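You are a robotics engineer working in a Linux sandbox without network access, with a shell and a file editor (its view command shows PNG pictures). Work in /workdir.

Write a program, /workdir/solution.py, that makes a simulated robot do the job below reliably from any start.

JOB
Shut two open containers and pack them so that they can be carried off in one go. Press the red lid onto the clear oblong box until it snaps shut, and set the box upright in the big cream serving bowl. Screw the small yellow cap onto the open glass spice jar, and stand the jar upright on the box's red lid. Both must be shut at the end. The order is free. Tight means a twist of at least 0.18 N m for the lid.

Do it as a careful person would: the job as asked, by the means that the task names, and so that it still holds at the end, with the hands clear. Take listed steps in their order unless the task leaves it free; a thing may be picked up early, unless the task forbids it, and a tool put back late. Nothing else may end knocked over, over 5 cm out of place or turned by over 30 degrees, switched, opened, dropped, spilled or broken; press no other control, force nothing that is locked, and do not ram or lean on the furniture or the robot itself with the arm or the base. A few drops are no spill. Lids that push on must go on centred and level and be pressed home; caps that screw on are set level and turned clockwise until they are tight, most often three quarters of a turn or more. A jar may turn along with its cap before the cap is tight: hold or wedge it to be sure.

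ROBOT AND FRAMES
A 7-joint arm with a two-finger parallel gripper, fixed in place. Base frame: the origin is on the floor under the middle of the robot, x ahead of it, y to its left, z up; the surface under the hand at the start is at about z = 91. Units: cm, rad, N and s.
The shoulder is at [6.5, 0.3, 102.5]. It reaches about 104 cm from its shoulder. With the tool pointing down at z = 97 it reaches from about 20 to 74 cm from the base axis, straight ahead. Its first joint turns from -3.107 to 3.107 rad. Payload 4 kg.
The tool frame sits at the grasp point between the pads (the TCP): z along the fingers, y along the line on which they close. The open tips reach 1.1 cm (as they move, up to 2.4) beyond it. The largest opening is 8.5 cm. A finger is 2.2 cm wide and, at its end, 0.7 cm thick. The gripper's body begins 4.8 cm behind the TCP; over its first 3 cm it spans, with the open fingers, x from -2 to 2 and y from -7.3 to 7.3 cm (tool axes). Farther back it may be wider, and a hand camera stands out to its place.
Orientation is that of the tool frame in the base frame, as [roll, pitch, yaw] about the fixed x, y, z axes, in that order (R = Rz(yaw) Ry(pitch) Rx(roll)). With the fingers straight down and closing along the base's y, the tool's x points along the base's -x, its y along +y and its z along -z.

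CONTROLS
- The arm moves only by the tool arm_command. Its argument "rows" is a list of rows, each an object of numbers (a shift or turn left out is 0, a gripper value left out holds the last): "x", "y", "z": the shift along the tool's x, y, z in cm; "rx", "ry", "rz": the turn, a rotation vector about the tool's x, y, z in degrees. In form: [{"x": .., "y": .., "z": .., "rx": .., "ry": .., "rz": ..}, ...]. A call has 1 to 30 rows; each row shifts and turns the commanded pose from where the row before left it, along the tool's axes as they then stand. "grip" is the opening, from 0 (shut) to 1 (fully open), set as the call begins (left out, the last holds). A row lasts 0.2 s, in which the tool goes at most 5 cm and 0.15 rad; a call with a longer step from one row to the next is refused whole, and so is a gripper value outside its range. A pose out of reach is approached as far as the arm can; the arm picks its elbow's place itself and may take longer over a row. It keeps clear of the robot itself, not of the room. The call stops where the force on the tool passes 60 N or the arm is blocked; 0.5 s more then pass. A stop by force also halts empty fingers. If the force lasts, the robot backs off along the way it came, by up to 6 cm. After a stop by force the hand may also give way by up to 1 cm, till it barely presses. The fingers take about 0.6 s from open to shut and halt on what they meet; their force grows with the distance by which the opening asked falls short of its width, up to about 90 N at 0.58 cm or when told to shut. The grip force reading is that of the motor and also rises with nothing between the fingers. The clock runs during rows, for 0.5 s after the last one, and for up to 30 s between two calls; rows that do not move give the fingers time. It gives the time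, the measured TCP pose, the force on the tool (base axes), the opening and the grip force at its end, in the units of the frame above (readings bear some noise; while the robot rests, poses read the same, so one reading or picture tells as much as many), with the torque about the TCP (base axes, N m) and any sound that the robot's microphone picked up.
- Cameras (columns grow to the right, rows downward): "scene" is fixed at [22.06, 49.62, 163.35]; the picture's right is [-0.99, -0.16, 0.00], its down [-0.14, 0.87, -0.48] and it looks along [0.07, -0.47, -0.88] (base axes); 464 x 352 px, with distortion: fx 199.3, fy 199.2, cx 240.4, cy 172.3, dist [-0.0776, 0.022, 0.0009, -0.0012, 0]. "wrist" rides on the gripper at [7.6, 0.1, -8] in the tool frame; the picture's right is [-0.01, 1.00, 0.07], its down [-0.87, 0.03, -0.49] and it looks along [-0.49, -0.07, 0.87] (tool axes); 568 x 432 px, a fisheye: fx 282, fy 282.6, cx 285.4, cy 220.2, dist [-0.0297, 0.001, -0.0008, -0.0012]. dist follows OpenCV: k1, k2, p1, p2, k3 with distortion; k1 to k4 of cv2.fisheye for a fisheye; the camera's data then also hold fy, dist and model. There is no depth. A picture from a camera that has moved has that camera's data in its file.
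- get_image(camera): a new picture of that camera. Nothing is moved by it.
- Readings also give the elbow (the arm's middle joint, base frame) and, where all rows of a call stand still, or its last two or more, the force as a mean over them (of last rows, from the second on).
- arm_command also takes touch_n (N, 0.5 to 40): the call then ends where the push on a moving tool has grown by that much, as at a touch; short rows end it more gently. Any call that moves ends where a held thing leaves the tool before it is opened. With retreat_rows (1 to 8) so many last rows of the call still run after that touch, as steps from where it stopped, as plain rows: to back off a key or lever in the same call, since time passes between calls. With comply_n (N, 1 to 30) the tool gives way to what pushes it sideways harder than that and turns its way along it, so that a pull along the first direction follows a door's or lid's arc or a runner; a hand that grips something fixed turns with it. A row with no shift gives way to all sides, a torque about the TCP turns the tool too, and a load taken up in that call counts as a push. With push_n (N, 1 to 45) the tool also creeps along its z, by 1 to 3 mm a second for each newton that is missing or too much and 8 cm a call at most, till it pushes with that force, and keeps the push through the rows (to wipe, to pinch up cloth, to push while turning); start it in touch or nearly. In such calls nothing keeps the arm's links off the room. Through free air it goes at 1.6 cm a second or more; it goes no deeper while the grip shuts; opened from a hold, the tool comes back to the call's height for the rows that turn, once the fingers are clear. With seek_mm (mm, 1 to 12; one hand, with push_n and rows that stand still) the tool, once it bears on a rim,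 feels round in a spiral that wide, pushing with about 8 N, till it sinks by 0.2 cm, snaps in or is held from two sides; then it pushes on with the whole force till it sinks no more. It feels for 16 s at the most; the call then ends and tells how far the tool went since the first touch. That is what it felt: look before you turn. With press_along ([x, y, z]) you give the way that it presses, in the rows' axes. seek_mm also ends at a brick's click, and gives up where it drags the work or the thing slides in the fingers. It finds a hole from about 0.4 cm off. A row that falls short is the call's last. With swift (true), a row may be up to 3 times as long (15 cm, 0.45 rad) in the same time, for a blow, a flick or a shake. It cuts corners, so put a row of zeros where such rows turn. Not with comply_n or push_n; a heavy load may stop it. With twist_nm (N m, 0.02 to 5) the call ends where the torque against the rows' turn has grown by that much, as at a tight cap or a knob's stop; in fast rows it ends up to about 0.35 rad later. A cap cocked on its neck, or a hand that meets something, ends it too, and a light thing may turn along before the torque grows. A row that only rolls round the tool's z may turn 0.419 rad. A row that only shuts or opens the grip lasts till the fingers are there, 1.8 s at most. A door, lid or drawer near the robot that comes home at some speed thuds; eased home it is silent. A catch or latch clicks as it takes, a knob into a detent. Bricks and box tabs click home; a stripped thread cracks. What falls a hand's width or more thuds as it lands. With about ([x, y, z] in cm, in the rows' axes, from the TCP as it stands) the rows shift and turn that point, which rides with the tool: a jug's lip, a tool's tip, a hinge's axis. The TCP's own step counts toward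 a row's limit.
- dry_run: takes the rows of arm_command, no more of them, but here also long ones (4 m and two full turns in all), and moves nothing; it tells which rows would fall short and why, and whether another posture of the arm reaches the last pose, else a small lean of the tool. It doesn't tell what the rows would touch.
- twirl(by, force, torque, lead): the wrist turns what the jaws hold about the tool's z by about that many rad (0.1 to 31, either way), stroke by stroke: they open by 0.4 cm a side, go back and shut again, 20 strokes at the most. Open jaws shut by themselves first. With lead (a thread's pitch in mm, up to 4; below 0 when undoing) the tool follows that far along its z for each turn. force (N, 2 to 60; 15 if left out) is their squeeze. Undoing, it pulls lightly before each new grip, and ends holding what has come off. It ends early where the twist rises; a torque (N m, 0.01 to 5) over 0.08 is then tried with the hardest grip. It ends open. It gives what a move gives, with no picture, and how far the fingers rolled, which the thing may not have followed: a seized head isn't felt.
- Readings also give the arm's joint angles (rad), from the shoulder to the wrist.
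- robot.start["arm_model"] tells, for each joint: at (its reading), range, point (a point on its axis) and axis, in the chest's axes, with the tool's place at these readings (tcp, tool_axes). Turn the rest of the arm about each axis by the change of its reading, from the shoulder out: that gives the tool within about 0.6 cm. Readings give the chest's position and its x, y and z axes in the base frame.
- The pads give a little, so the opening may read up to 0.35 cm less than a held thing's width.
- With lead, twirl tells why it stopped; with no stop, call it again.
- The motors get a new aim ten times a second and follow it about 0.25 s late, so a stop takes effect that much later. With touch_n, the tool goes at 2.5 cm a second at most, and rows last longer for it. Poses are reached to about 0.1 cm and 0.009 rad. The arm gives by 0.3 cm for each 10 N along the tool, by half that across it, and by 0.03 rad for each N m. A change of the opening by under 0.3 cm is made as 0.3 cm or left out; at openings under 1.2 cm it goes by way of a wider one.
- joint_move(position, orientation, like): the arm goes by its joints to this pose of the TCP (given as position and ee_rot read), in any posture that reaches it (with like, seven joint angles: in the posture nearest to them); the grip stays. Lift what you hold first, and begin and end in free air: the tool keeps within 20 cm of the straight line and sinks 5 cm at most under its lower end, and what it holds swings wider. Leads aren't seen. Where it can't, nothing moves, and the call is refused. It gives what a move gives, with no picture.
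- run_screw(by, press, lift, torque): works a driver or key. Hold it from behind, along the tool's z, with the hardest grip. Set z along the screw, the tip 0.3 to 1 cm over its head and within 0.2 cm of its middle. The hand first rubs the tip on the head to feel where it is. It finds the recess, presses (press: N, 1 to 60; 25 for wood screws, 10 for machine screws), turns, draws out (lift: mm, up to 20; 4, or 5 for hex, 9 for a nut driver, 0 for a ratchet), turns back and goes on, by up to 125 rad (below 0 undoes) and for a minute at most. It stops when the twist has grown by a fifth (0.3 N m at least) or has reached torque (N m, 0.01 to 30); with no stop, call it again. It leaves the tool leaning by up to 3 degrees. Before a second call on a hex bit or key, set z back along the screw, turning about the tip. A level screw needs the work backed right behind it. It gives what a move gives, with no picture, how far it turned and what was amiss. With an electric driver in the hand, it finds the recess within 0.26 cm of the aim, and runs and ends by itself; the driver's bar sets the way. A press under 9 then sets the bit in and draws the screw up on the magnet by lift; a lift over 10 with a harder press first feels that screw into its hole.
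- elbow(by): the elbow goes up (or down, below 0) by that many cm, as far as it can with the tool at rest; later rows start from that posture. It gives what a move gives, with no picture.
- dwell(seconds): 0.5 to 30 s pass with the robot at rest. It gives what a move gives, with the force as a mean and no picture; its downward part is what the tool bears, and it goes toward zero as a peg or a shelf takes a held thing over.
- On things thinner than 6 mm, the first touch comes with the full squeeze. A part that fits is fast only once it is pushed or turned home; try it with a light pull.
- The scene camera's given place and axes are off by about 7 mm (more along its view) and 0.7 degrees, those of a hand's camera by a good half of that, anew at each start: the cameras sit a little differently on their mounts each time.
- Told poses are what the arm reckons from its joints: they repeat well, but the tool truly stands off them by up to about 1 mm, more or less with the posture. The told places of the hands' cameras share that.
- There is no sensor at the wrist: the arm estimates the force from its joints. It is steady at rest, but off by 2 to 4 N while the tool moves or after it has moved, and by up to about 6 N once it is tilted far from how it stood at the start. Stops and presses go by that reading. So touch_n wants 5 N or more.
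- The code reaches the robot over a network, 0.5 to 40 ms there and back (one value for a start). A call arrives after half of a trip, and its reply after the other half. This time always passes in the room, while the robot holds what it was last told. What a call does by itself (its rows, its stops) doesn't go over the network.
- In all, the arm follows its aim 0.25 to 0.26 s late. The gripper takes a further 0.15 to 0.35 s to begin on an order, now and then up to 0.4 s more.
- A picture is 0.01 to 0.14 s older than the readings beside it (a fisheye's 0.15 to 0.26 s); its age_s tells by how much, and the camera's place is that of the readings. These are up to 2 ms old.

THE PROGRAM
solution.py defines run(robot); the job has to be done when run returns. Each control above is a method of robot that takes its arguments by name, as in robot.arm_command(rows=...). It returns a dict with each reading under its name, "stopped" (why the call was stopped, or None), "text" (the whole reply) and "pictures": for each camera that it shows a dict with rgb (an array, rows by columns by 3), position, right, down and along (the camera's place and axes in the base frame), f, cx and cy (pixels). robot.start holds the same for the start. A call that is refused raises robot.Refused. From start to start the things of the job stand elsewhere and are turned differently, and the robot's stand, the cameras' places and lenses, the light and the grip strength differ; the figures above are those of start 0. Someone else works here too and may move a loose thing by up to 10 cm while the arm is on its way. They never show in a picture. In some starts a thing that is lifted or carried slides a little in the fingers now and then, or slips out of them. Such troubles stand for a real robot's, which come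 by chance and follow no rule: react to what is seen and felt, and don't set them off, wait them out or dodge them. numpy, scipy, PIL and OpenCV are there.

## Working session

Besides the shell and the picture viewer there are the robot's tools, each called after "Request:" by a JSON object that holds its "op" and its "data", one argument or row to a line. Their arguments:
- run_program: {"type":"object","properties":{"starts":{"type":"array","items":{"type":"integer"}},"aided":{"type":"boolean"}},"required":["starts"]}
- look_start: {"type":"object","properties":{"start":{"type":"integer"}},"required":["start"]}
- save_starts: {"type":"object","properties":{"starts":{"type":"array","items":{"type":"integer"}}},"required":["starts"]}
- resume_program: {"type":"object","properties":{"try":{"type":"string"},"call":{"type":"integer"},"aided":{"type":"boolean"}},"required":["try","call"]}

Start 0 reads:
t: 0.0
position: [45.5, -3.52, 112.66]
ee_rot: [-3.142, 0.0, 3.138]
wrist_force: [0.0, 0.0, 0.0]
moment: [0.0, 0.0, 0.0]
width: 8.52
grasp_force: 0.1
joint angles: [2.126, -0.642, 1.429, 1.408, 0.653, 1.785, 2.571]
elbow: [19.91, -20.39, 136.52]
chest position: [0.01, -0.02, 102.47]
chest axes: [[1.0, -0.0005, 0.0], [0.0005, 1.0, 0.0], [0.0, 0.0, 1.0]]
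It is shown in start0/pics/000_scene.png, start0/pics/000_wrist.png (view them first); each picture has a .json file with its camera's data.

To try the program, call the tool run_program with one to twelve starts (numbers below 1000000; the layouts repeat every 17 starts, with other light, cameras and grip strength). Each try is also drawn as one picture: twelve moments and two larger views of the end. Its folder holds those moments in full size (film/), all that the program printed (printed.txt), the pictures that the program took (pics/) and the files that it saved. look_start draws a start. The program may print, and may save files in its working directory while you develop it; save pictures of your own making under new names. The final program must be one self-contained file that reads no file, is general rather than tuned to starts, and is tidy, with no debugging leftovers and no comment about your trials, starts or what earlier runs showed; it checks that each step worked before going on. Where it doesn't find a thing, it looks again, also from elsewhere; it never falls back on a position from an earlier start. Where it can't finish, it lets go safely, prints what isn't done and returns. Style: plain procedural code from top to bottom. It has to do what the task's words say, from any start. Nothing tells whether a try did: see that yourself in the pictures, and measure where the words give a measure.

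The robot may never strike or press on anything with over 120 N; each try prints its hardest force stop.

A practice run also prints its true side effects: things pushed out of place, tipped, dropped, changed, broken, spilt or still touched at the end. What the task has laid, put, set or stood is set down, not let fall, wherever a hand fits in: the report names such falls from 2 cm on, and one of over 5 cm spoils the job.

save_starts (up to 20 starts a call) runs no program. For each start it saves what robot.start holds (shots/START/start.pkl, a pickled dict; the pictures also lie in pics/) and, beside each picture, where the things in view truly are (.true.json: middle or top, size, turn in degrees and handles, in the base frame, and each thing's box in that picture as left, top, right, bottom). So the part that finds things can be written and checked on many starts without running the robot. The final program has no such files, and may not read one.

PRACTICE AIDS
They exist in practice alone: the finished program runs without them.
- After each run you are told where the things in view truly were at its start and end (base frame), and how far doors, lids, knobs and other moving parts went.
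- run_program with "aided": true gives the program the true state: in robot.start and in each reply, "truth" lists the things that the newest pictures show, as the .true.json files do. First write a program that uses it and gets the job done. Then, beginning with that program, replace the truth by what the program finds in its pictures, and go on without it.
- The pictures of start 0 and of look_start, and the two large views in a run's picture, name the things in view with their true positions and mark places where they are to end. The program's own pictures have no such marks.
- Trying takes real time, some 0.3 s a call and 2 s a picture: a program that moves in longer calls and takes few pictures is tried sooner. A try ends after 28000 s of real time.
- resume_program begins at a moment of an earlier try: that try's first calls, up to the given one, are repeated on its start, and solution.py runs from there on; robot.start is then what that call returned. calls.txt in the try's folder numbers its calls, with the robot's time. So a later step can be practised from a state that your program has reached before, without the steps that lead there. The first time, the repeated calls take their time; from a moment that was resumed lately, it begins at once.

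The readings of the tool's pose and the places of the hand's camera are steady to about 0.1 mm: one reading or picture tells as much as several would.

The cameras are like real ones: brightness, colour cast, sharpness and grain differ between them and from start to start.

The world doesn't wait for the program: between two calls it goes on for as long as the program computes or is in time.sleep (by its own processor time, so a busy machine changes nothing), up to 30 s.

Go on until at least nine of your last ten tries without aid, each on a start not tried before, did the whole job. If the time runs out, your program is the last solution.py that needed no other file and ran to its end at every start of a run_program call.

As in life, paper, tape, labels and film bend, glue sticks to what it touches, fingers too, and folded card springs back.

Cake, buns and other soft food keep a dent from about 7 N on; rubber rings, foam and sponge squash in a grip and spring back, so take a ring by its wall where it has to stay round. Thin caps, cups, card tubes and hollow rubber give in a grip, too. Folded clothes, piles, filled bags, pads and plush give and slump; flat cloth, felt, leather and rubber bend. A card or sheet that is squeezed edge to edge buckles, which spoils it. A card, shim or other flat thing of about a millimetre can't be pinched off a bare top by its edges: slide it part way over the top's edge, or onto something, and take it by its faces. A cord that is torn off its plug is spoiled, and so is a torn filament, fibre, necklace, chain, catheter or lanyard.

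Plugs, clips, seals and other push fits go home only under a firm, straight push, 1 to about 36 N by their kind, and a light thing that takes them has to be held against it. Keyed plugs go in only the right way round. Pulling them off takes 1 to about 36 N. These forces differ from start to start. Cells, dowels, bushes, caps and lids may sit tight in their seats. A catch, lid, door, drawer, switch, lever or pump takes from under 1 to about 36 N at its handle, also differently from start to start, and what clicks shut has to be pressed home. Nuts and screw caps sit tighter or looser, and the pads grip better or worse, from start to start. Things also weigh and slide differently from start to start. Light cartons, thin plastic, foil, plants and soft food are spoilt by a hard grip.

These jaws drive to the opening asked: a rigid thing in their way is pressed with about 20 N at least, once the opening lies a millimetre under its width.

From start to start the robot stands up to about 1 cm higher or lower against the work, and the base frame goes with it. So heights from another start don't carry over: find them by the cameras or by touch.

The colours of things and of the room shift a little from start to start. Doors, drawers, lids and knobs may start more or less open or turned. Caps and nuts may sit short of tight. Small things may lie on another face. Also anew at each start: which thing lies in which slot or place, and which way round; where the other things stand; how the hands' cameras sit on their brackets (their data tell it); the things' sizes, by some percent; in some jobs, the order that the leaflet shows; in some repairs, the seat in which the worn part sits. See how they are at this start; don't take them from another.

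```bash
cd /workdir; ls -laR . | head -50; cat start0/pics/*.json; nproc; free -g; python3 -c "import cv2, scipy, numpy; print(cv2.__version__, scipy.__version__, numpy.__version__)"; pip list 2>/dev/null
```

```text
.:
total 16
drwxr-xr-x  4 agent agent 4096 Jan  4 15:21 .
drwxr-xr-x 22 root  root  4096 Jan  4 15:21 ..
drwxr-xr-x  2 agent agent 4096 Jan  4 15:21 pics
drwxr-xr-x  3 agent agent 4096 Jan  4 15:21 start0

./pics:
total 8
drwxr-xr-x 2 agent agent 4096 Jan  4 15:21 .
drwxr-xr-x 4 agent agent 4096 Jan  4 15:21 ..

./start0:
total 12
drwxr-xr-x 3 agent agent 4096 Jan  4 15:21 .
drwxr-xr-x 4 agent agent 4096 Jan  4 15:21 ..
drwxr-xr-x 2 agent agent 4096 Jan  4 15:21 pics

./start0/pics:
total 588
drwxr-xr-x 2 agent agent   4096 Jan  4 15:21 .
drwxr-xr-x 3 agent agent   4096 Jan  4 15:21 ..
-rw-r--r-- 1 agent agent    274 Jan  1  1970 000_scene.json
-rw-r--r-- 1 agent agent 264859 Jan  1  1970 000_scene.png
-rw-r--r-- 1 agent agent    273 Jan  1  1970 000_wrist.json
-rw-r--r-- 1 agent agent 318701 Jan  1  1970 000_wrist.png
{"position": [22.06, 49.62, 163.35], "right": [-0.9879, -0.1554, 0.0], "down": [-0.1364, 0.8673, -0.4788], "along": [0.0744, -0.473, -0.8779], "f": 199.3, "cx": 240.4, "cy": 172.3, "fy": 199.2, "dist": [-0.0776, 0.022, 0.0009, -0.0012, 0], "model": "radial", "age_s": 0.099}{"position": [37.71, -3.42, 120.7], "right": [0.0085, 0.9971, -0.0759], "down": [0.8696, 0.0301, 0.4928], "along": [0.4936, -0.0702, -0.8669], "f": 282.0, "cx": 285.4, "cy": 220.2, "fy": 282.6, "dist": [-0.0297, 0.001, -0.0008, -0.0012], "model": "fisheye", "age_s": 0.225}2
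               total        used        free      shared  buff/cache   available
Mem:               3           0           3           0           0           3
Swap:              0           0           0
4.12.0 1.16.1 2.3.5
```

View /workdir/start0/pics/000_scene.png

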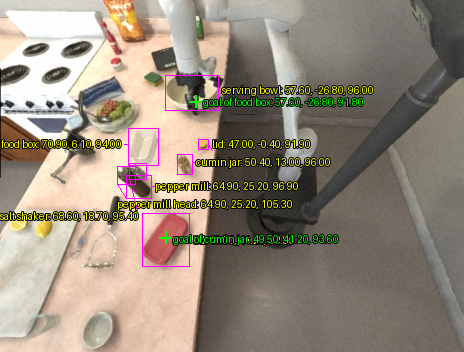

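View /workdir/start0/pics/000_wrist.png

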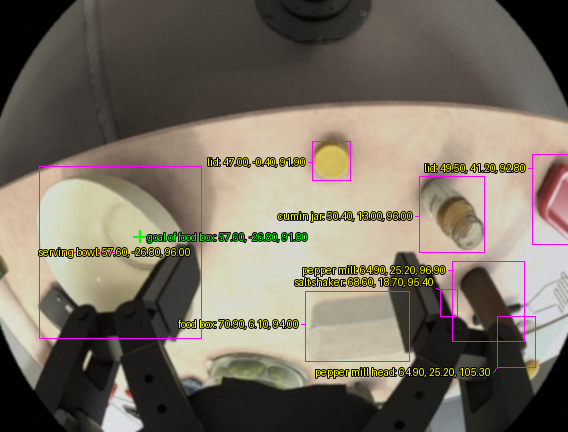

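Request:
{"op": "save_starts", "data": {
  "starts": [0,1,2,3,4,5,6,7,8,9,10,11,12,13,14,15,16,17,18,19]
}}

```text
shots/0: start.pkl, pics/000_scene.true.json, pics/000_wrist.true.json
shots/1: start.pkl, pics/000_scene.true.json, pics/000_wrist.true.json
shots/2: start.pkl, pics/000_scene.true.json, pics/000_wrist.true.json
shots/3: start.pkl, pics/000_scene.true.json, pics/000_wrist.true.json
shots/4: start.pkl, pics/000_scene.true.json, pics/000_wrist.true.json
shots/5: start.pkl, pics/000_scene.true.json, pics/000_wrist.true.json
shots/6: start.pkl, pics/000_scene.true.json, pics/000_wrist.true.json
shots/7: start.pkl, pics/000_scene.true.json, pics/000_wrist.true.json
shots/8: start.pkl, pics/000_scene.true.json, pics/000_wrist.true.json
shots/9: start.pkl, pics/000_scene.true.json, pics/000_wrist.true.json
shots/10: start.pkl, pics/000_scene.true.json, pics/000_wrist.true.json
shots/11: start.pkl, pics/000_scene.true.json, pics/000_wrist.true.json
shots/12: start.pkl, pics/000_scene.true.json, pics/000_wrist.true.json
shots/13: start.pkl, pics/000_scene.true.json, pics/000_wrist.true.json
shots/14: start.pkl, pics/000_scene.true.json, pics/000_wrist.true.json
shots/15: start.pkl, pics/000_scene.true.json, pics/000_wrist.true.json
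shots/16: start.pkl, pics/000_scene.true.json, pics/000_wrist.true.json
shots/17: start.pkl, pics/000_scene.true.json, pics/000_wrist.true.json
shots/18: start.pkl, pics/000_scene.true.json, pics/000_wrist.true.json
shots/19: start.pkl, pics/000_scene.true.json, pics/000_wrist.true.json
```

```bash
cd /workdir; ls -R shots/0; cat shots/0/pics/000_scene.true.json; echo; python3 -c "
import pickle
d=pickle.load(open('shots/0/start.pkl','rb'))
for k,v in d.items():
    if k=='pictures':
        for c,p in v.items(): print(c,{a:(b if a!='rgb' else b.shape) for a,b in p.items()})
    else: print(k,repr(v))
"
```

```text
shots/0:
pics
start.pkl

shots/0/pics:
000_scene.json
000_scene.png
000_scene.true.json
000_wrist.json
000_wrist.png
000_wrist.true.json
{"time_s": 0.0, "things": [{"name": "food box", "centre": [70.9, 6.1, 94.0], "size": [16.2, 9.0, 6.1], "yaw": -81.0, "tilt": 0, "foot_top_z": [91.0, 97.0], "box": [128, 128, 158, 165]}, {"name": "serving bowl", "top": [57.6, -26.8, 91.8], "size": [8.8, 8.8], "yaw": 74.0}, {"name": "cumin jar", "centre": [50.4, 13.0, 96.0], "size": [4.3, 4.3, 10.0], "yaw": -9.0, "tilt": 0, "foot_top_z": [91.0, 101.0], "box": [177, 154, 192, 174]}, {"name": "lid", "centre": [49.5, 41.2, 92.8], "size": [17.0, 9.8, 1.7], "yaw": -108.0, "tilt": 0, "foot_top_z": [92.0, 93.7], "box": [142, 213, 189, 266]}, {"name": "lid", "centre": [47.0, -0.4, 91.9], "size": [3.9, 3.9, 1.8], "yaw": -37.0, "tilt": 0, "foot_top_z": [91.0, 92.8], "box": [198, 139, 208, 149]}, {"name": "serving bowl", "centre": [57.6, -26.8, 96.0], "size": [25.0, 24.6, 10.0], "yaw": 74.0, "tilt": 0, "foot_top_z": [91.0, 101.0], "box": [165, 75, 218, 110]}, {"name": "pepper mill head", "centre": [64.9, 25.2, 105.3], "handles": [[64.9, 25.2, 105.2]], "moves": "turns", "axis": [0.0, 0.0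, -1.0], "pivot": [64.9, 25.2, 104.9], "now": 0.0, "shut_open": [0.0, 360.0], "box": [117, 166, 135, 184]}, {"name": "salt shaker", "centre": [68.6, 18.7, 95.4], "size": [4.2, 4.2, 8.8], "yaw": -56.0, "tilt": 0, "foot_top_z": [91.0, 99.8], "box": [129, 163, 146, 179]}, {"name": "pepper mill", "centre": [64.9, 25.2, 96.9], "size": [5.6, 5.6, 11.9], "yaw": -47.0, "tilt": 0, "foot_top_z": [91.0, 102.9], "box": [126, 175, 151, 198]}]}
stopped None
text 't: 0.0\nposition: [45.5, -3.52, 112.66]\nee_rot: [-3.142, 0.0, 3.138]\nwrist_force: [0.0, 0.0, 0.0]\nmoment: [0.0, 0.0, 0.0]\nwidth: 8.52\ngrasp_force: 0.1\njoint angles: [2.126, -0.642, 1.429, 1.408, 0.653, 1.785, 2.571]\nelbow: [19.91, -20.39, 136.52]\nchest position: [0.01, -0.02, 102.47]\nchest axes: [[1.0, -0.0005, 0.0], [0.0005, 1.0, 0.0], [0.0, 0.0, 1.0]]'
t 0.0
position [45.5, -3.52, 112.66]
ee_rot [-3.142, 0.0, 3.138]
wrist_force [0.0, 0.0, 0.0]
moment [0.0, 0.0, 0.0]
width 8.52
grasp_force 0.1
joint angles [2.126, -0.642, 1.429, 1.408, 0.653, 1.785, 2.571]
elbow [19.91, -20.39, 136.52]
chest position [0.01, -0.02, 102.47]
chest axes [[1.0, -0.0005, 0.0], [0.0005, 1.0, 0.0], [0.0, 0.0, 1.0]]
scene {'position': array([ 22.06,  49.62, 163.35]), 'right': array([-0.9879, -0.1554,  0.    ]), 'down': array([-0.1364,  0.8673, -0.4788]), 'along': array([ 0.0744, -0.473 , -0.8779]), 'f': 199.3, 'cx': 240.4, 'cy': 172.3, 'fy': 199.2, 'dist': array([-0.0776,  0.022 ,  0.0009, -0.0012,  0.    ]), 'model': 'radial', 'age_s': 0.099, 'rgb': (352, 464, 3)}
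wrist {'position': array([ 37.71,  -3.42, 120.7 ]), 'right': array([ 0.0085,  0.9971, -0.0759]), 'down': array([0.8696, 0.0301, 0.4928]), 'along': array([ 0.4936, -0.0702, -0.8669]), 'f': 282.0, 'cx': 285.4, 'cy': 220.2, 'fy': 282.6, 'dist': array([-0.0297,  0.001 , -0.0008, -0.0012]), 'model': 'fisheye', 'age_s': 0.225, 'rgb': (432, 568, 3)}
arm_model {'at': [2.12546, -0.64263, 1.42995, 1.40813, 0.65363, 1.78477, 2.57052], 'range': [[-3.05433, 3.05433], [-2.19911, 2.19911], [-3.05433, 3.05433], [0.03491, 2.53073], [-3.05433, 3.05433], [-2.04204, 2.04204], [-3.05433, 3.05433]], 'point': [[6.0, 0.0, -12.84], [6.46, 0.28, 0.0], [13.64, -10.1, 16.84], [19.94, -20.43, 34.06], [36.75, -9.08, 38.87], [45.46, -3.49, 41.13], [45.47, -3.48, 24.38]], 'axis': [[0.0, 0.0, 1.0], [-0.8501, -0.5267, 0.0], [-0.3156, 0.5094, -0.8006], [-0.5368, 0.5998, 0.5933], [-0.8232, -0.5264, -0.2127], [-0.5385, 0.8426, -0.001], [-0.0009, 0.0006, 1.0]], 'slides': [False, False, False, False, False, False, False], 'tcp': [45.48, -3.49, 10.18], 'tool_axes': [[-1.0, 0.0024, -0.0009], [0.0024, 1.0, -0.0006], [0.0009, -0.0006, -1.0]]}
```

```bash
cd /workdir; python3 -c "
import json,pickle
for s in range(20):
    d=pickle.load(open(f'shots/{s}/start.pkl','rb'))
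    print('---',s,d['position'],d['ee_rot'],d['joint angles'],d['pictures']['scene']['position'],d['pictures']['scene']['f'],d['pictures']['wrist']['position'],d['pictures']['wrist']['along'], d['pictures']['wrist']['f'],d['pictures']['wrist']['rgb'].shape)
    seen=set()
    for c in ('scene','wrist'):
      for t in json.load(open(f'shots/{s}/pics/000_{c}.true.json'))['things']:
        k=(t['name'],str(t.get('centre',t.get('top'))))
        if k in seen: continue
        seen.add(k)
        if 'head' in t['name']: continue
        print('   ',c[0],t['name'],t.get('centre',t.get('top')),t.get('size'),t.get('yaw'),t.get('tilt'),t.get('foot_top_z'))
"
python3 -c "
import cv2,numpy as np
for c in ('scene','wrist'):
  for k in range(4):
    ims=[cv2.imread(f'/workdir/shots/{s}/pics/000_{c}.png') for s in range(k*6,min(20,k*6+6))]
    ims=[cv2.resize(i,(620,470),interpolation=cv2.INTER_CUBIC) for i in ims]
    while len(ims)<6: ims.append(ims[0]*0)
    cv2.imwrite(f'/workdir/pics/m_{c}{k}.png',np.vstack([np.hstack(ims[:3]),np.hstack(ims[3:])]))
"
```

```text
--- 0 [45.5, -3.52, 112.66] [-3.142, 0.0, 3.138] [2.126, -0.642, 1.429, 1.408, 0.653, 1.785, 2.571] [ 22.06  49.62 163.35] 199.3 [ 37.71  -3.42 120.7 ] [ 0.4936 -0.0702 -0.8669] 282.0 (432, 568, 3)
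    s food box [70.9, 6.1, 94.0] [16.2, 9.0, 6.1] -81.0 0 [91.0, 97.0]
    s serving bowl [57.6, -26.8, 91.8] [8.8, 8.8] 74.0 None None
    s cumin jar [50.4, 13.0, 96.0] [4.3, 4.3, 10.0] -9.0 0 [91.0, 101.0]
    s lid [49.5, 41.2, 92.8] [17.0, 9.8, 1.7] -108.0 0 [92.0, 93.7]
    s lid [47.0, -0.4, 91.9] [3.9, 3.9, 1.8] -37.0 0 [91.0, 92.8]
    s serving bowl [57.6, -26.8, 96.0] [25.0, 24.6, 10.0] 74.0 0 [91.0, 101.0]
    s salt shaker [68.6, 18.7, 95.4] [4.2, 4.2, 8.8] -56.0 0 [91.0, 99.8]
    s pepper mill [64.9, 25.2, 96.9] [5.6, 5.6, 11.9] -47.0 0 [91.0, 102.9]
--- 1 [43.49, 15.0, 117.6] [3.142, -0.002, 3.14] [-0.07, 0.283, -0.658, 1.169, 0.173, 1.745, 2.601] [ 22.48 -49.57 147.43] 213.5 [ 35.75  15.32 125.74] [ 0.463  -0.0535 -0.8847] 294.8 (432, 568, 3)
    s food box [46.9, -0.8, 93.9] [16.2, 9.0, 6.1] -48.0 0 [90.8, 96.9]
    s serving bowl [48.7, -35.9, 91.6] [8.8, 8.8] 86.0 None None
    s cumin jar [72.9, -30.3, 95.8] [4.3, 4.3, 10.0] 149.0 0 [90.8, 100.8]
    s lid [48.8, 18.6, 92.7] [17.0, 9.8, 1.7] -56.0 0 [91.8, 93.5]
    s salt shaker [64.8, 4.8, 95.2] [4.2, 4.2, 8.8] -116.0 0 [90.8, 99.6]
    s pepper mill [74.0, 10.7, 96.8] [5.6, 5.6, 11.9] -69.0 0 [90.8, 102.7]
    s lid [45.5, -17.3, 91.7] [3.9, 3.9, 1.8] -106.0 0 [90.8, 92.6]
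    s potato masher [79.0, 31.4, 93.8] [25.7, 9.0, 6.0] 72.0 0 [90.8, 96.8]
--- 2 [29.22, -23.68, 112.89] [-3.141, 0.0, 3.142] [-0.754, 0.04, 0.049, 1.552, -0.002, 1.55, -2.339] [ 39.93  64.49 163.71] 265.1 [ 20.8  -23.23 121.36] [ 0.4225  0.0548 -0.9048] 284.8 (432, 568, 3)
    s food box [53.2, 7.3, 94.3] [16.2, 9.0, 6.1] -89.0 0 [91.3, 97.3]
    s serving bowl [53.5, -27.3, 92.1] [8.8, 8.8] -95.0 None None
    s cumin jar [66.1, -6.3, 96.3] [4.3, 4.3, 10.0] -65.0 0 [91.3, 101.3]
    s lid [48.4, 34.8, 93.1] [17.0, 9.8, 1.7] -120.0 0 [92.3, 93.9]
    s serving bowl [53.5, -27.3, 96.3] [25.0, 24.6, 10.0] -95.0 0 [91.3, 101.3]
    s lid [42.2, -2.1, 92.2] [3.9, 3.9, 1.8] -57.0 0 [91.3, 93.1]
--- 3 [36.04, 10.88, 119.54] [3.141, 0.0, 3.141] [2.166, -0.332, 1.342, 1.382, 0.335, 1.822, 2.391] [ 39.99 -64.38 164.24] 256.9 [ 27.45  10.64 127.7 ] [ 0.4888  0.0466 -0.8712] 269.4 (432, 568, 3)
    s food box [49.3, 12.6, 94.7] [16.2, 9.0, 6.1] 85.0 0 [91.7, 97.8]
    s serving bowl [54.2, -21.2, 92.5] [8.8, 8.8] 88.0 None None
    s cumin jar [70.7, 9.2, 96.7] [4.3, 4.3, 10.0] 56.0 0 [91.7, 101.7]
    s lid [49.5, 34.3, 93.5] [17.0, 9.8, 1.7] -120.0 0 [92.7, 94.4]
    s lid [49.8, -3.1, 92.6] [3.9, 3.9, 1.8] -42.0 0 [91.7, 93.5]
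    s pepper mill [64.7, 22.6, 97.6] [5.6, 5.6, 11.9] -32.0 0 [91.7, 103.6]
    s serving bowl [54.2, -21.2, 96.7] [25.0, 24.6, 10.0] 88.0 0 [91.7, 101.7]
    s salt shaker [72.7, 17.5, 96.1] [4.2, 4.2, 8.8] -38.0 0 [91.7, 100.5]
--- 4 [34.98, 29.12, 119.28] [3.141, 0.0, 3.141] [0.773, 0.251, -0.016, 1.096, 0.003, 1.794, 2.354] [ 22.08 -64.4  147.3 ] 201.1 [ 26.61  29.34 127.12] [ 0.3605  0.0594 -0.9308] 282.6 (432, 568, 3)
    s food box [60.2, -2.5, 93.8] [16.2, 9.0, 6.1] 91.0 0 [90.8, 96.8]
    s serving bowl [47.6, -40.4, 91.6] [8.8, 8.8] 175.0 None None
    s cumin jar [70.2, -5.9, 95.8] [4.3, 4.3, 10.0] 1.0 0 [90.8, 100.8]
    s lid [42.7, 30.0, 92.6] [17.0, 9.8, 1.7] -102.0 0 [91.8, 93.4]
    s pepper mill [66.2, 19.4, 96.7] [5.6, 5.6, 11.9] -122.0 0 [90.8, 102.7]
--- 5 [25.74, -27.41, 113.54] [-3.14, 0.004, 3.14] [-0.937, 0.052, 0.016, 1.518, -0.003, 1.567, -2.19] [ 40.08  49.45 148.27] 263.7 [ 17.83 -27.85 121.43] [ 0.4352 -0.0358 -0.8997] 290.4 (432, 568, 3)
    s food box [54.8, 5.7, 94.8] [16.2, 9.0, 6.1] -145.0 0 [91.8, 97.8]
    s serving bowl [50.1, -36.1, 92.6] [8.8, 8.8] 98.0 None None
    s cumin jar [64.6, -15.3, 96.8] [4.3, 4.3, 10.0] 79.0 0 [91.8, 101.8]
    s lid [51.0, 25.7, 93.6] [17.0, 9.8, 1.7] -66.0 0 [92.8, 94.5]
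    s serving bowl [50.1, -36.1, 96.8] [25.0, 24.6, 10.0] 98.0 0 [91.8, 101.8]
    s lid [53.9, -9.4, 92.7] [3.9, 3.9, 1.8] -78.0 0 [91.8, 93.6]
--- 6 [39.98, -23.21, 111.9] [-3.141, 0.003, 3.141] [-0.239, 0.239, 0.49, 1.37, -0.113, 1.557, -2.423] [ 40.2   49.46 146.68] 262.1 [ 31.5  -23.66 119.82] [ 0.5096 -0.0477 -0.8591] 275.0 (432, 568, 3)
    s food box [60.1, -0.6, 93.2] [16.2, 9.0, 6.1] 87.0 0 [90.2, 96.2]
    s serving bowl [55.8, -30.0, 91.0] [8.8, 8.8] -6.0 None None
    s cumin jar [47.3, 7.7, 95.2] [4.3, 4.3, 10.0] 43.0 0 [90.2, 100.2]
    s lid [59.5, 25.9, 92.0] [17.0, 9.8, 1.7] -55.0 0 [91.2, 92.9]
    s serving bowl [55.8, -30.0, 95.2] [25.0, 24.6, 10.0] -6.0 0 [90.2, 100.2]
    s lid [48.4, -12.1, 91.1] [3.9, 3.9, 1.8] -80.0 0 [90.2, 92.0]
--- 7 [34.61, -28.39, 119.32] [-3.141, 0.002, 3.141] [-0.733, 0.229, 0.075, 1.124, -0.019, 1.789, -2.34] [ 22.1   49.47 162.64] 250.1 [ 26.01 -28.76 127.36] [ 0.3792 -0.0636 -0.9232] 280.9 (432, 568, 3)
    s food box [44.4, 3.2, 93.2] [16.2, 9.0, 6.1] 88.0 0 [90.2, 96.2]
    s serving bowl [47.3, -36.0, 91.0] [8.8, 8.8] 167.0 None None
    s cumin jar [77.8, -8.2, 95.2] [4.3, 4.3, 10.0] 39.0 0 [90.2, 100.2]
    s lid [46.7, 23.1, 92.0] [17.0, 9.8, 1.7] -78.0 0 [91.2, 92.9]
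    s serving bowl [47.3, -36.0, 95.2] [25.0, 24.6, 10.0] 167.0 0 [90.2, 100.2]
    s lid [44.8, -13.4, 91.1] [3.9, 3.9, 1.8] -125.0 0 [90.2, 92.0]
--- 8 [43.33, 15.34, 117.69] [-3.141, 0.0, -3.14] [0.03, 0.262, -0.515, 1.169, 0.129, 1.742, 2.635] [ 22.6 -49.8 164.2] 190.5 [ 35.21  15.83 125.6 ] [ 0.3687  0.016  -0.9294] 296.8 (432, 568, 3)
    s food box [54.9, 5.1, 94.7] [16.2, 9.0, 6.1] 122.0 0 [91.6, 97.7]
    s serving bowl [53.9, -28.8, 92.4] [8.8, 8.8] -19.0 None None
    s cumin jar [72.9, -4.1, 96.6] [4.3, 4.3, 10.0] -131.0 0 [91.6, 101.6]
    s lid [55.3, 24.8, 93.5] [17.0, 9.8, 1.7] -90.0 0 [92.6, 94.3]
    s lid [46.5, -6.2, 92.5] [3.9, 3.9, 1.8] -113.0 0 [91.6, 93.4]
    s pepper mill [71.7, 18.4, 97.6] [5.6, 5.6, 11.9] -135.0 0 [91.6, 103.5]
    s potato masher [75.4, 32.1, 94.6] [25.7, 9.0, 6.0] 111.0 0 [91.6, 97.6]
    s salt shaker [80.3, 8.8, 96.0] [4.2, 4.2, 8.8] -95.0 0 [91.6, 100.4]
--- 9 [35.98, -11.02, 114.77] [-3.14, 0.0, -3.138] [-0.246, 0.009, 0.11, 1.524, 0.0, 1.607, -2.78] [ 22.19 -64.44 147.29] 212.7 [ 27.62 -11.49 122.99] [ 0.4731 -0.0638 -0.8787] 272.6 (432, 568, 3)
    s food box [46.9, 2.5, 93.8] [16.2, 9.0, 6.1] -9.0 0 [90.8, 96.8]
    s serving bowl [47.3, -48.8, 91.6] [8.8, 8.8] 81.0 None None
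    s cumin jar [60.3, -8.0, 95.8] [4.3, 4.3, 10.0] -126.0 0 [90.8, 100.8]
    s lid [48.0, 18.8, 92.6] [17.0, 9.8, 1.7] -92.0 0 [91.8, 93.4]
    s lid [49.2, -19.8, 91.7] [3.9, 3.9, 1.8] -122.0 0 [90.8, 92.6]
    s pepper mill [67.2, 9.1, 96.7] [5.6, 5.6, 11.9] -135.0 0 [90.8, 102.7]
    s serving bowl [47.3, -48.8, 95.8] [25.0, 24.6, 10.0] 81.0 0 [90.8, 100.8]
--- 10 [26.53, -26.67, 116.51] [-3.141, 0.0, 3.14] [-0.911, 0.056, 0.007, 1.419, 0.0, 1.667, -2.224] [ 40.08 -64.39 147.15] 225.5 [ 18.83 -26.42 124.76] [ 0.4755 -0.0367 -0.879 ] 285.0 (432, 568, 3)
    s food box [64.8, -10.9, 93.6] [16.2, 9.0, 6.1] 175.0 0 [90.6, 96.7]
    s serving bowl [58.4, -37.2, 91.4] [8.8, 8.8] -97.0 None None
    s cumin jar [50.2, -4.4, 95.6] [4.3, 4.3, 10.0] 64.0 0 [90.6, 100.6]
    s lid [53.7, 17.7, 92.4] [17.0, 9.8, 1.7] -64.0 0 [91.6, 93.3]
    s lid [48.6, -18.3, 91.5] [3.9, 3.9, 1.8] -56.0 0 [90.6, 92.4]
    s serving bowl [58.4, -37.2, 95.6] [25.0, 24.6, 10.0] -97.0 0 [90.6, 100.6]
--- 11 [35.83, -11.48, 114.98] [-3.141, 0.0, 3.142] [-0.243, 0.009, 0.131, 1.517, -0.002, 1.614, -2.768] [ 40.36 -49.65 146.63] 225.7 [ 27.67 -11.92 122.97] [ 0.4218 -0.0118 -0.9067] 270.8 (432, 568, 3)
    s food box [53.8, 12.4, 93.2] [16.2, 9.0, 6.1] 17.0 0 [90.2, 96.2]
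    s serving bowl [60.0, -31.8, 91.0] [8.8, 8.8] -79.0 None None
    s cumin jar [78.0, -8.5, 95.2] [4.3, 4.3, 10.0] -99.0 0 [90.2, 100.2]
    s lid [57.8, 32.8, 92.0] [17.0, 9.8, 1.7] -88.0 0 [91.2, 92.9]
    s lid [55.6, -5.8, 91.1] [3.9, 3.9, 1.8] -128.0 0 [90.2, 92.0]
    s serving bowl [60.0, -31.8, 95.2] [25.0, 24.6, 10.0] -79.0 0 [90.2, 100.2]
--- 12 [36.46, -9.5, 118.64] [3.138, 0.002, 3.138] [-0.003, 0.012, 0.312, 1.398, -0.007, 1.731, -2.829] [ 40.26 -49.66 163.14] 239.6 [ 28.78 -10.03 126.43] [ 0.4796 -0.0536 -0.8758] 286.7 (432, 568, 3)
    s food box [55.0, 0.2, 93.8] [16.2, 9.0, 6.1] 23.0 0 [90.8, 96.8]
    s serving bowl [51.0, -44.5, 91.6] [8.8, 8.8] -107.0 None None
    s cumin jar [72.7, -15.8, 95.8] [4.3, 4.3, 10.0] 95.0 0 [90.8, 100.8]
    s lid [61.4, 20.5, 92.6] [17.0, 9.8, 1.7] -120.0 0 [91.8, 93.4]
    s lid [50.5, -13.4, 91.7] [3.9, 3.9, 1.8] -125.0 0 [90.8, 92.6]
    s serving bowl [51.0, -44.5, 95.8] [25.0, 24.6, 10.0] -107.0 0 [90.8, 100.8]
--- 13 [38.03, 25.88, 117.32] [-3.142, 0.0, 3.141] [0.654, 0.243, -0.031, 1.171, 0.007, 1.728, 2.457] [ 39.93 -49.53 162.43] 213.0 [ 29.75  26.14 125.19] [ 0.369   0.0276 -0.929 ] 267.1 (432, 568, 3)
    s food box [63.1, 1.2, 93.0] [16.2, 9.0, 6.1] -13.0 0 [90.0, 96.1]
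    s serving bowl [54.7, -30.8, 90.8] [8.8, 8.8] -1.0 None None
    s cumin jar [49.7, -0.8, 95.0] [4.3, 4.3, 10.0] -105.0 0 [90.0, 100.0]
    s lid [61.8, 21.8, 91.9] [17.0, 9.8, 1.7] -68.0 0 [91.0, 92.7]
--- 14 [34.34, 24.86, 116.91] [3.141, 0.002, -3.138] [0.716, 0.154, -0.002, 1.297, 0.0, 1.691, 2.428] [ 39.86  49.61 163.71] 257.6 [ 26.55  24.21 124.73] [ 0.4159 -0.021  -0.9092] 280.8 (432, 568, 3)
    s food box [49.2, 3.4, 94.4] [16.2, 9.0, 6.1] 76.0 0 [91.3, 97.4]
    s cumin jar [67.2, -20.8, 96.3] [4.3, 4.3, 10.0] -180.0 0 [91.3, 101.3]
    s lid [56.2, 22.1, 93.2] [17.0, 9.8, 1.7] -142.0 0 [92.3, 94.0]
    s pepper mill [65.9, 8.3, 97.3] [5.6, 5.6, 11.9] -47.0 0 [91.3, 103.2]
--- 15 [27.44, 25.69, 121.61] [3.142, 0.0, 3.142] [0.96, 0.072, 0.098, 1.239, -0.007, 1.833, 2.278] [  5.31 -64.44 163.45] 226.2 [ 19.94  26.05 129.35] [ 0.4848  0.0319 -0.874 ] 280.7 (432, 568, 3)
    s food box [51.1, 8.8, 93.9] [16.2, 9.0, 6.1] -161.0 0 [90.9, 96.9]
    s serving bowl [53.2, -31.2, 91.7] [8.8, 8.8] 71.0 None None
    s cumin jar [79.6, -5.7, 95.9] [4.3, 4.3, 10.0] 114.0 0 [90.9, 100.9]
    s lid [49.9, 34.0, 92.7] [17.0, 9.8, 1.7] -47.0 0 [91.9, 93.6]
--- 16 [37.62, -1.79, 119.73] [-3.141, 0.002, 3.14] [1.866, -0.466, 1.216, 1.382, 0.463, 1.895, 2.611] [ 40.45 -49.71 163.39] 212.3 [ 29.56  -2.07 127.83] [ 0.4209  0.0017 -0.9071] 290.5 (432, 568, 3)
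    s food box [72.0, 3.9, 93.9] [16.2, 9.0, 6.1] 149.0 0 [90.9, 97.0]
    s serving bowl [50.4, -24.5, 91.7] [8.8, 8.8] -77.0 None None
    s cumin jar [71.7, -23.2, 95.9] [4.3, 4.3, 10.0] -83.0 0 [90.9, 100.9]
    s lid [52.9, 27.9, 92.8] [17.0, 9.8, 1.7] -42.0 0 [91.9, 93.6]
    s lid [47.6, -1.4, 91.8] [3.9, 3.9, 1.8] -97.0 0 [90.9, 92.7]
    s serving bowl [50.4, -24.5, 95.9] [25.0, 24.6, 10.0] -77.0 0 [90.9, 100.9]
    s pepper mill [66.5, 22.5, 96.9] [5.6, 5.6, 11.9] -96.0 0 [90.9, 102.8]
--- 17 [36.93, 7.29, 121.89] [-3.142, 0.0, 3.14] [2.136, -0.387, 1.3, 1.297, 0.398, 1.925, 2.429] [ 40.34 -49.52 147.51] 222.1 [ 28.71   7.82 129.9 ] [ 0.4247  0.0376 -0.9046] 273.9 (432, 568, 3)
    s food box [70.9, 6.1, 94.0] [16.2, 9.0, 6.1] -81.0 0 [91.0, 97.0]
    s serving bowl [57.6, -26.8, 91.8] [8.8, 8.8] 74.0 None None
    s cumin jar [50.4, 13.0, 96.0] [4.3, 4.3, 10.0] -9.0 0 [91.0, 101.0]
    s lid [49.5, 41.2, 92.8] [17.0, 9.8, 1.7] -108.0 0 [92.0, 93.7]
    s lid [47.0, -0.4, 91.9] [3.9, 3.9, 1.8] -37.0 0 [91.0, 92.8]
    s pepper mill [64.9, 25.2, 96.9] [5.6, 5.6, 11.9] -47.0 0 [91.0, 102.9]
    s salt shaker [68.6, 18.7, 95.4] [4.2, 4.2, 8.8] -56.0 0 [91.0, 99.8]
--- 18 [37.38, 4.35, 112.54] [-3.142, 0.0, -3.141] [2.026, -0.532, 1.21, 1.625, 0.501, 1.703, 2.344] [ 22.34 -49.53 147.36] 247.1 [ 29.55   4.71 120.64] [ 0.4459  0.0587 -0.8931] 293.0 (432, 568, 3)
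    s food box [46.9, -0.8, 93.9] [16.2, 9.0, 6.1] -48.0 0 [90.8, 96.9]
    s serving bowl [48.7, -35.9, 91.6] [8.8, 8.8] 86.0 None None
    s cumin jar [72.9, -30.3, 95.8] [4.3, 4.3, 10.0] 149.0 0 [90.8, 100.8]
    s lid [48.8, 18.6, 92.7] [17.0, 9.8, 1.7] -56.0 0 [91.8, 93.5]
    s lid [45.5, -17.3, 91.7] [3.9, 3.9, 1.8] -106.0 0 [90.8, 92.6]
    s salt shaker [64.8, 4.8, 95.2] [4.2, 4.2, 8.8] -116.0 0 [90.8, 99.6]
    s pepper mill [74.0, 10.7, 96.8] [5.6, 5.6, 11.9] -69.0 0 [90.8, 102.7]
--- 19 [39.56, -23.37, 112.91] [3.14, 0.0, 3.141] [-0.288, 0.232, 0.435, 1.342, -0.098, 1.59, -2.429] [ 22.27  49.49 147.76] 217.5 [ 31.89 -23.66 120.74] [ 0.4687 -0.0047 -0.8834] 292.1 (432, 568, 3)
    s food box [53.2, 7.3, 94.3] [16.2, 9.0, 6.1] -89.0 0 [91.3, 97.3]
    s serving bowl [53.5, -27.3, 92.1] [8.8, 8.8] -95.0 None None
    s cumin jar [66.1, -6.3, 96.3] [4.3, 4.3, 10.0] -65.0 0 [91.3, 101.3]
    s lid [48.4, 34.8, 93.1] [17.0, 9.8, 1.7] -120.0 0 [92.3, 93.9]
    s serving bowl [53.5, -27.3, 96.3] [25.0, 24.6, 10.0] -95.0 0 [91.3, 101.3]
    s lid [42.2, -2.1, 92.2] [3.9, 3.9, 1.8] -57.0 0 [91.3, 93.1]
```

View /workdir/pics/m_scene0.png

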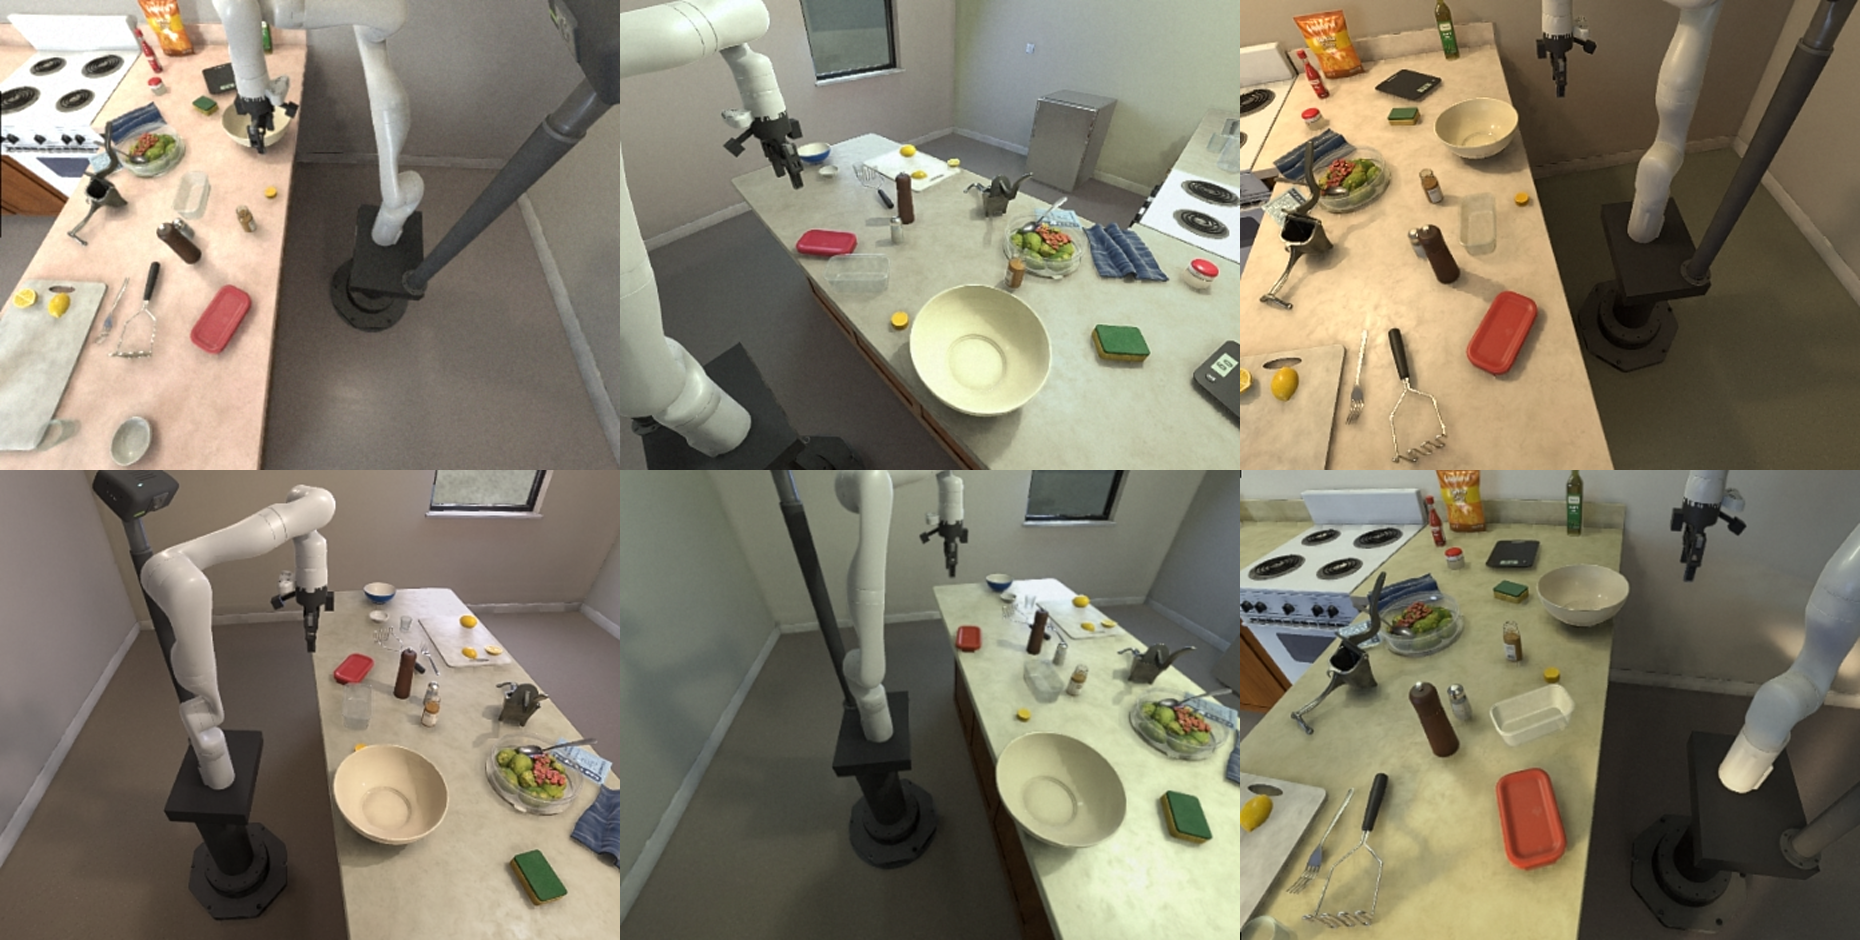

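```bash
mkdir -p /workdir/dev; cd /workdir; cat > dev/base.py <<'EOF'
import numpy as np, cv2, pickle
from scipy.spatial.transform import Rotation as Rot

S = {}

def note(r):
    S['r'] = r
    S['p'] = np.array(r['position'], float)
    S['R'] = Rot.from_euler('xyz', r['ee_rot']).as_matrix()
    return r

def down(yaw=0.0, pitch=0.0, roll=0.0):
    """tool orientation: fingers down; pitch>0 leans the fingers' direction toward heading"""
    return (Rot.from_euler('z', yaw, degrees=True) * Rot.from_euler('y', -pitch, degrees=True) * Rot.from_euler('x', roll, degrees=True)).as_matrix() @ np.diag([-1., 1, -1])

def rows_to(p0, R0, p1, R1, step=4.0, turn=0.13):
    rv = Rot.from_matrix(R0.T @ R1).as_rotvec()
    n = int(max(1, np.ceil(np.linalg.norm(p1 - p0) / step), np.ceil(np.linalg.norm(rv) / turn)))
    rows = []
    for i in range(n):
        Ri = R0 @ Rot.from_rotvec(rv * i / n).as_matrix()
        d = Ri.T @ (p1 - p0) / n
        a = np.degrees(rv / n)
        rows.append(dict(x=float(d[0]), y=float(d[1]), z=float(d[2]), rx=float(a[0]), ry=float(a[1]), rz=float(a[2])))
    return rows

def move(robot, p, R=None, step=4.0, turn=0.13, **kw):
    R = S['R'] if R is None else R
    rows = rows_to(S['p'], S['R'], np.array(p, float), R, step, turn)
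    for i in range(0, len(rows), 30):
        r = note(robot.arm_command(rows=rows[i:i+30], **kw))
        if r['stopped']: break
    return r

def show(tag=''):
    r = S['r']
    print(tag, 't', r['t'], 'p', r['position'], 'rot', r['ee_rot'], 'F', r['wrist_force'], 'M', r['moment'], 'w', r['width'], 'gf', r['grasp_force'], 'stop', r['stopped'], {k: v for k, v in r.items() if 'sound' in k or 'hear' in k})

def things(r):
    out = {}
    for t in r['truth']:
        if 'centre' not in t or 'size' not in t: continue
        n = t['name']
        if n == 'lid': n = 'lid' if max(t['size']) > 8 else 'cap'
        out[n] = t
    return out
EOF
cat > dev/e1.py <<'EOF'
def run(robot):
    note(robot.start)
    T = things(robot.start)
    print(T)
    lid = np.array(T['lid']['centre'])
    r = move(robot, [40, 5, 125], down())
    print(r['text']); print(r.keys(), r['pictures'].keys())
    r = move(robot, [lid[0]-3, lid[1], 115], down()); show()
    r = robot.get_image(camera='wrist'); print(r['text']); print(r.keys())
    r = move(robot, [lid[0]+2, lid[1], 99], down(-18)); show()
    r = robot.get_image(camera='wrist')
    r = move(robot, [lid[0]-8, lid[1]+2, 99], down(-18, 30)); show()
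    r = robot.get_image(camera='wrist')
    r = move(robot, [lid[0]-10, lid[1]+3, 96], down(-18, 45)); show()
    r = robot.get_image(camera='wrist')
    r = move(robot, [40, 10, 112], down(0, 20)); show()
    r = move(robot, [44, 13, 104], down(0, 35)); show()
    r = robot.get_image(camera='wrist')
    r = move(robot, [40, 0, 104], down(0, 35)); show()
    r = move(robot, [43, 0, 97], down(0, 40)); show()
    r = robot.get_image(camera='wrist')
    r = move(robot, [60, 0, 108], down(0, 30)); show()
    r = move(robot, [63, 3, 101], down(9, 30)); show()
    r = robot.get_image(camera='wrist')
    r = move(robot, [71, 5, 106], down(9, 0)); show()
    r = robot.get_image(camera='wrist')
    r = move(robot, [57, -26, 115], down(0, 0)); show()
    r = robot.get_image(camera='wrist')
    r = move(robot, [38, -26, 112], down(0, 30)); show()
    r = move(robot, [38, -26, 100], down(0, 50)); show()
    r = robot.get_image(camera='wrist')
EOF
cat dev/base.py dev/e1.py > solution.py
```

```text
(no output)
```

Request:
{"op": "run_program", "data": {
  "starts": [0],
  "aided": true
}}

```text
start 0: the program ran to its end; ended at 24 s after 25 calls; force stops 0; side effects: none; picture: runs/002_start0/film.png
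truly, at the start (base frame, cm): food box middle [70.9, 6.1, 94.0], turned -81.0 degrees; serving bowl top [57.6, -26.8, 91.8], turned 74.0 degrees; cumin jar middle [50.4, 13.0, 96.0], turned -9.0 degrees; lid middle [49.5, 41.2, 92.8], turned -108.0 degrees; lid middle [47.0, -0.4, 91.9], turned -37.0 degrees; serving bowl middle [57.6, -26.8, 96.0], turned 74.0 degrees; pepper mill head middle [64.9, 25.2, 105.3], turned to 0.0 degrees (shut 0.0, open 360.0); salt shaker middle [68.6, 18.7, 95.4], turned -56.0 degrees; pepper mill middle [64.9, 25.2, 96.9], turned -47.0 degrees
truly, at the end (base frame, cm): food box middle [70.9, 6.1, 94.0], turned -81.0 degrees; serving bowl top [57.6, -26.8, 91.8], turned 74.0 degrees; cumin jar middle [50.4, 13.0, 96.0], turned -9.0 degrees; lid middle [49.5, 41.2, 92.8], turned -108.0 degrees; serving bowl middle [57.6, -26.8, 96.0], turned 74.0 degrees; lid middle [47.0, -0.4, 91.9], turned -37.0 degrees
truly, parts that move: pepper mill head turns from 0 (shut) to 360 (open) degrees: 0 at the start, 0 to 0 on the way, 0 at the end; citrus press lever turns from 143 (shut) to 0 (open) degrees: -0 at the start, -0 to -0 on the way, -0 at the end
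p_z': [91.0, 102.9]}}
t: 2.1
position: [40.01, 4.99, 124.91]
ee_rot: [-3.142, 0.0, 3.14]
wrist_force: [2.5, 0.0, -0.1]
moment: [-0.07, 0.4, 0.07]
width: 8.52
grasp_force: 0.1
joint angles: [2.295, -0.424, 1.445, 1.096, 0.478, 2.051, 2.512]
elbow: [17.9, -11.8, 141.1]
joints allow a turn about the tool's z of: [6.109, -0.524]
chest position: [0.01, -0.02, 102.47]
chest axes: [[1.0, 0.0, 0.0], [0.0, 1.0, 0.0], [0.0, 0.0, 1.0]]
dict_keys(['stopped', 'text', 't', 'position', 'ee_rot', 'wrist_force', 'moment', 'width', 'grasp_force', 'joint angles', 'elbow', "joints allow a turn about the tool's z of", 'chest position', 'chest axes', 'truth', 'pictures']) dict_keys([])
 t 5.2 p [43.49, 24.31, 119.64] rot [-3.14, 0.002, 3.138] F [1.9, 0.4, 0.4] M [-0.32, 0.44, 0.01] w 8.52 gf 0.0 stop None {}
taken
dict_keys(['stopped', 'text', 'taken', 'truth', 'pictures'])
 t 5.9 p [43.66, 24.59, 119.39] rot [3.134, 0.0, 3.129] F [0.9, 1.0, 0.6] M [-0.18, 0.11, -0.06] w 8.52 gf 0.0 stop None {}
 t 6.8 p [43.46, 26.22, 117.54] rot [3.135, 0.054, 3.101] F [1.6, 0.2, -0.3] M [-0.04, 0.16, -0.07] w 8.52 gf 0.1 stop None {}
 t 7.6 p [43.26, 27.13, 116.34] rot [3.136, 0.098, 3.084] F [1.1, -1.3, 0.4] M [0.15, 0.09, -0.03] w 8.52 gf 0.1 stop None {}
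 t 9.3 p [40.1, 9.94, 112.0] rot [3.142, 0.349, 3.141] F [1.1, -0.1, 0.5] M [-0.15, 0.34, 0.02] w 8.52 gf 0.1 stop None {}
 t 10.6 p [43.9, 13.14, 104.02] rot [3.14, 0.611, 3.14] F [-0.4, -2.9, -0.2] M [0.42, 0.09, 0.18] w 8.52 gf 0.0 stop None {}
 t 12.1 p [40.02, -0.09, 104.01] rot [3.138, 0.611, 3.14] F [0.8, -1.6, 1.5] M [0.15, 0.36, 0.11] w 8.52 gf 0.1 stop None {}
 t 13.1 p [43.09, -0.03, 96.98] rot [-3.14, 0.697, -3.14] F [0.9, -3.3, 2.0] M [0.35, 0.3, 0.23] w 8.52 gf 0.0 stop None {}
 t 14.8 p [59.92, 0.05, 107.94] rot [-3.138, 0.518, -3.135] F [0.4, -1.8, 1.2] M [0.13, 0.17, 0.11] w 8.52 gf 0.1 stop None {}
 t 16.1 p [63.07, 2.98, 100.98] rot [-3.14, 0.525, -2.988] F [0.4, -1.8, -0.1] M [0.2, 0.06, -0.07] w 8.52 gf 0.1 stop None {}
 t 18.2 p [70.72, 4.94, 105.96] rot [3.138, 0.019, -2.986] F [1.6, -1.1, -0.3] M [0.16, 0.27, -0.07] w 8.52 gf 0.2 stop None {}
 t 20.7 p [61.86, -14.71, 111.6] rot [-3.14, 0.01, -3.084] F [3.4, 1.4, 0.3] M [-0.23, 0.46, -0.1] w 8.52 gf 0.1 stop None {}
 t 22.8 p [37.91, -25.95, 112.01] rot [-3.14, 0.531, 3.141] F [0.1, -2.6, 1.5] M [0.18, 0.38, 0.17] w 8.52 gf 0.1 stop None {}
 t 24.1 p [38.03, -25.97, 99.89] rot [3.133, 0.866, 3.131] F [1.4, -1.6, 1.9] M [0.27, 0.51, 0.13] w 8.52 gf 0.1 stop None {}
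```

```bash
cd /workdir/runs/002_start0; ls . pics film; cut -c1-400 calls.txt | head -12; python3 -c "
import cv2,numpy as np,glob
fs=sorted(glob.glob('pics/*wrist.png'));print(fs)
ims=[cv2.imread(f) for f in fs[-6:]]
cv2.imwrite('/workdir/pics/a.png',np.vstack([np.hstack(ims[:3]),np.hstack(ims[3:])]))"
```

```text
.:
calls.txt
film
film.png
pics
printed.txt
solution.py

film:
00_0s.png
01_0s.png
02_5s.png
03_5s.png
04_11s.png
05_11s.png
06_16s.png
07_16s.png
08_23s.png
09_23s.png
10_24s.png
11_24s.png

pics:
000_scene.json
000_scene.png
000_wrist.json
000_wrist.png
004_wrist.json
004_wrist.png
006_wrist.json
006_wrist.png
008_wrist.json
008_wrist.png
010_wrist.json
010_wrist.png
014_wrist.json
014_wrist.png
017_wrist.json
017_wrist.png
021_wrist.json
021_wrist.png
023_wrist.json
023_wrist.png
025_wrist.json
025_wrist.png
029_wrist.json
029_wrist.png
1 2.1 s arm_command
2 5.2 s arm_command
3 5.2 s get_image
4 5.9 s arm_command
5 5.9 s get_image
6 6.8 s arm_command
7 6.8 s get_image
8 7.6 s arm_command
9 7.6 s get_image
10 9.3 s arm_command
11 10.6 s arm_command
12 10.6 s get_image
['pics/000_wrist.png', 'pics/004_wrist.png', 'pics/006_wrist.png', 'pics/008_wrist.png', 'pics/010_wrist.png', 'pics/014_wrist.png', 'pics/017_wrist.png', 'pics/021_wrist.png', 'pics/023_wrist.png', 'pics/025_wrist.png', 'pics/029_wrist.png']
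```

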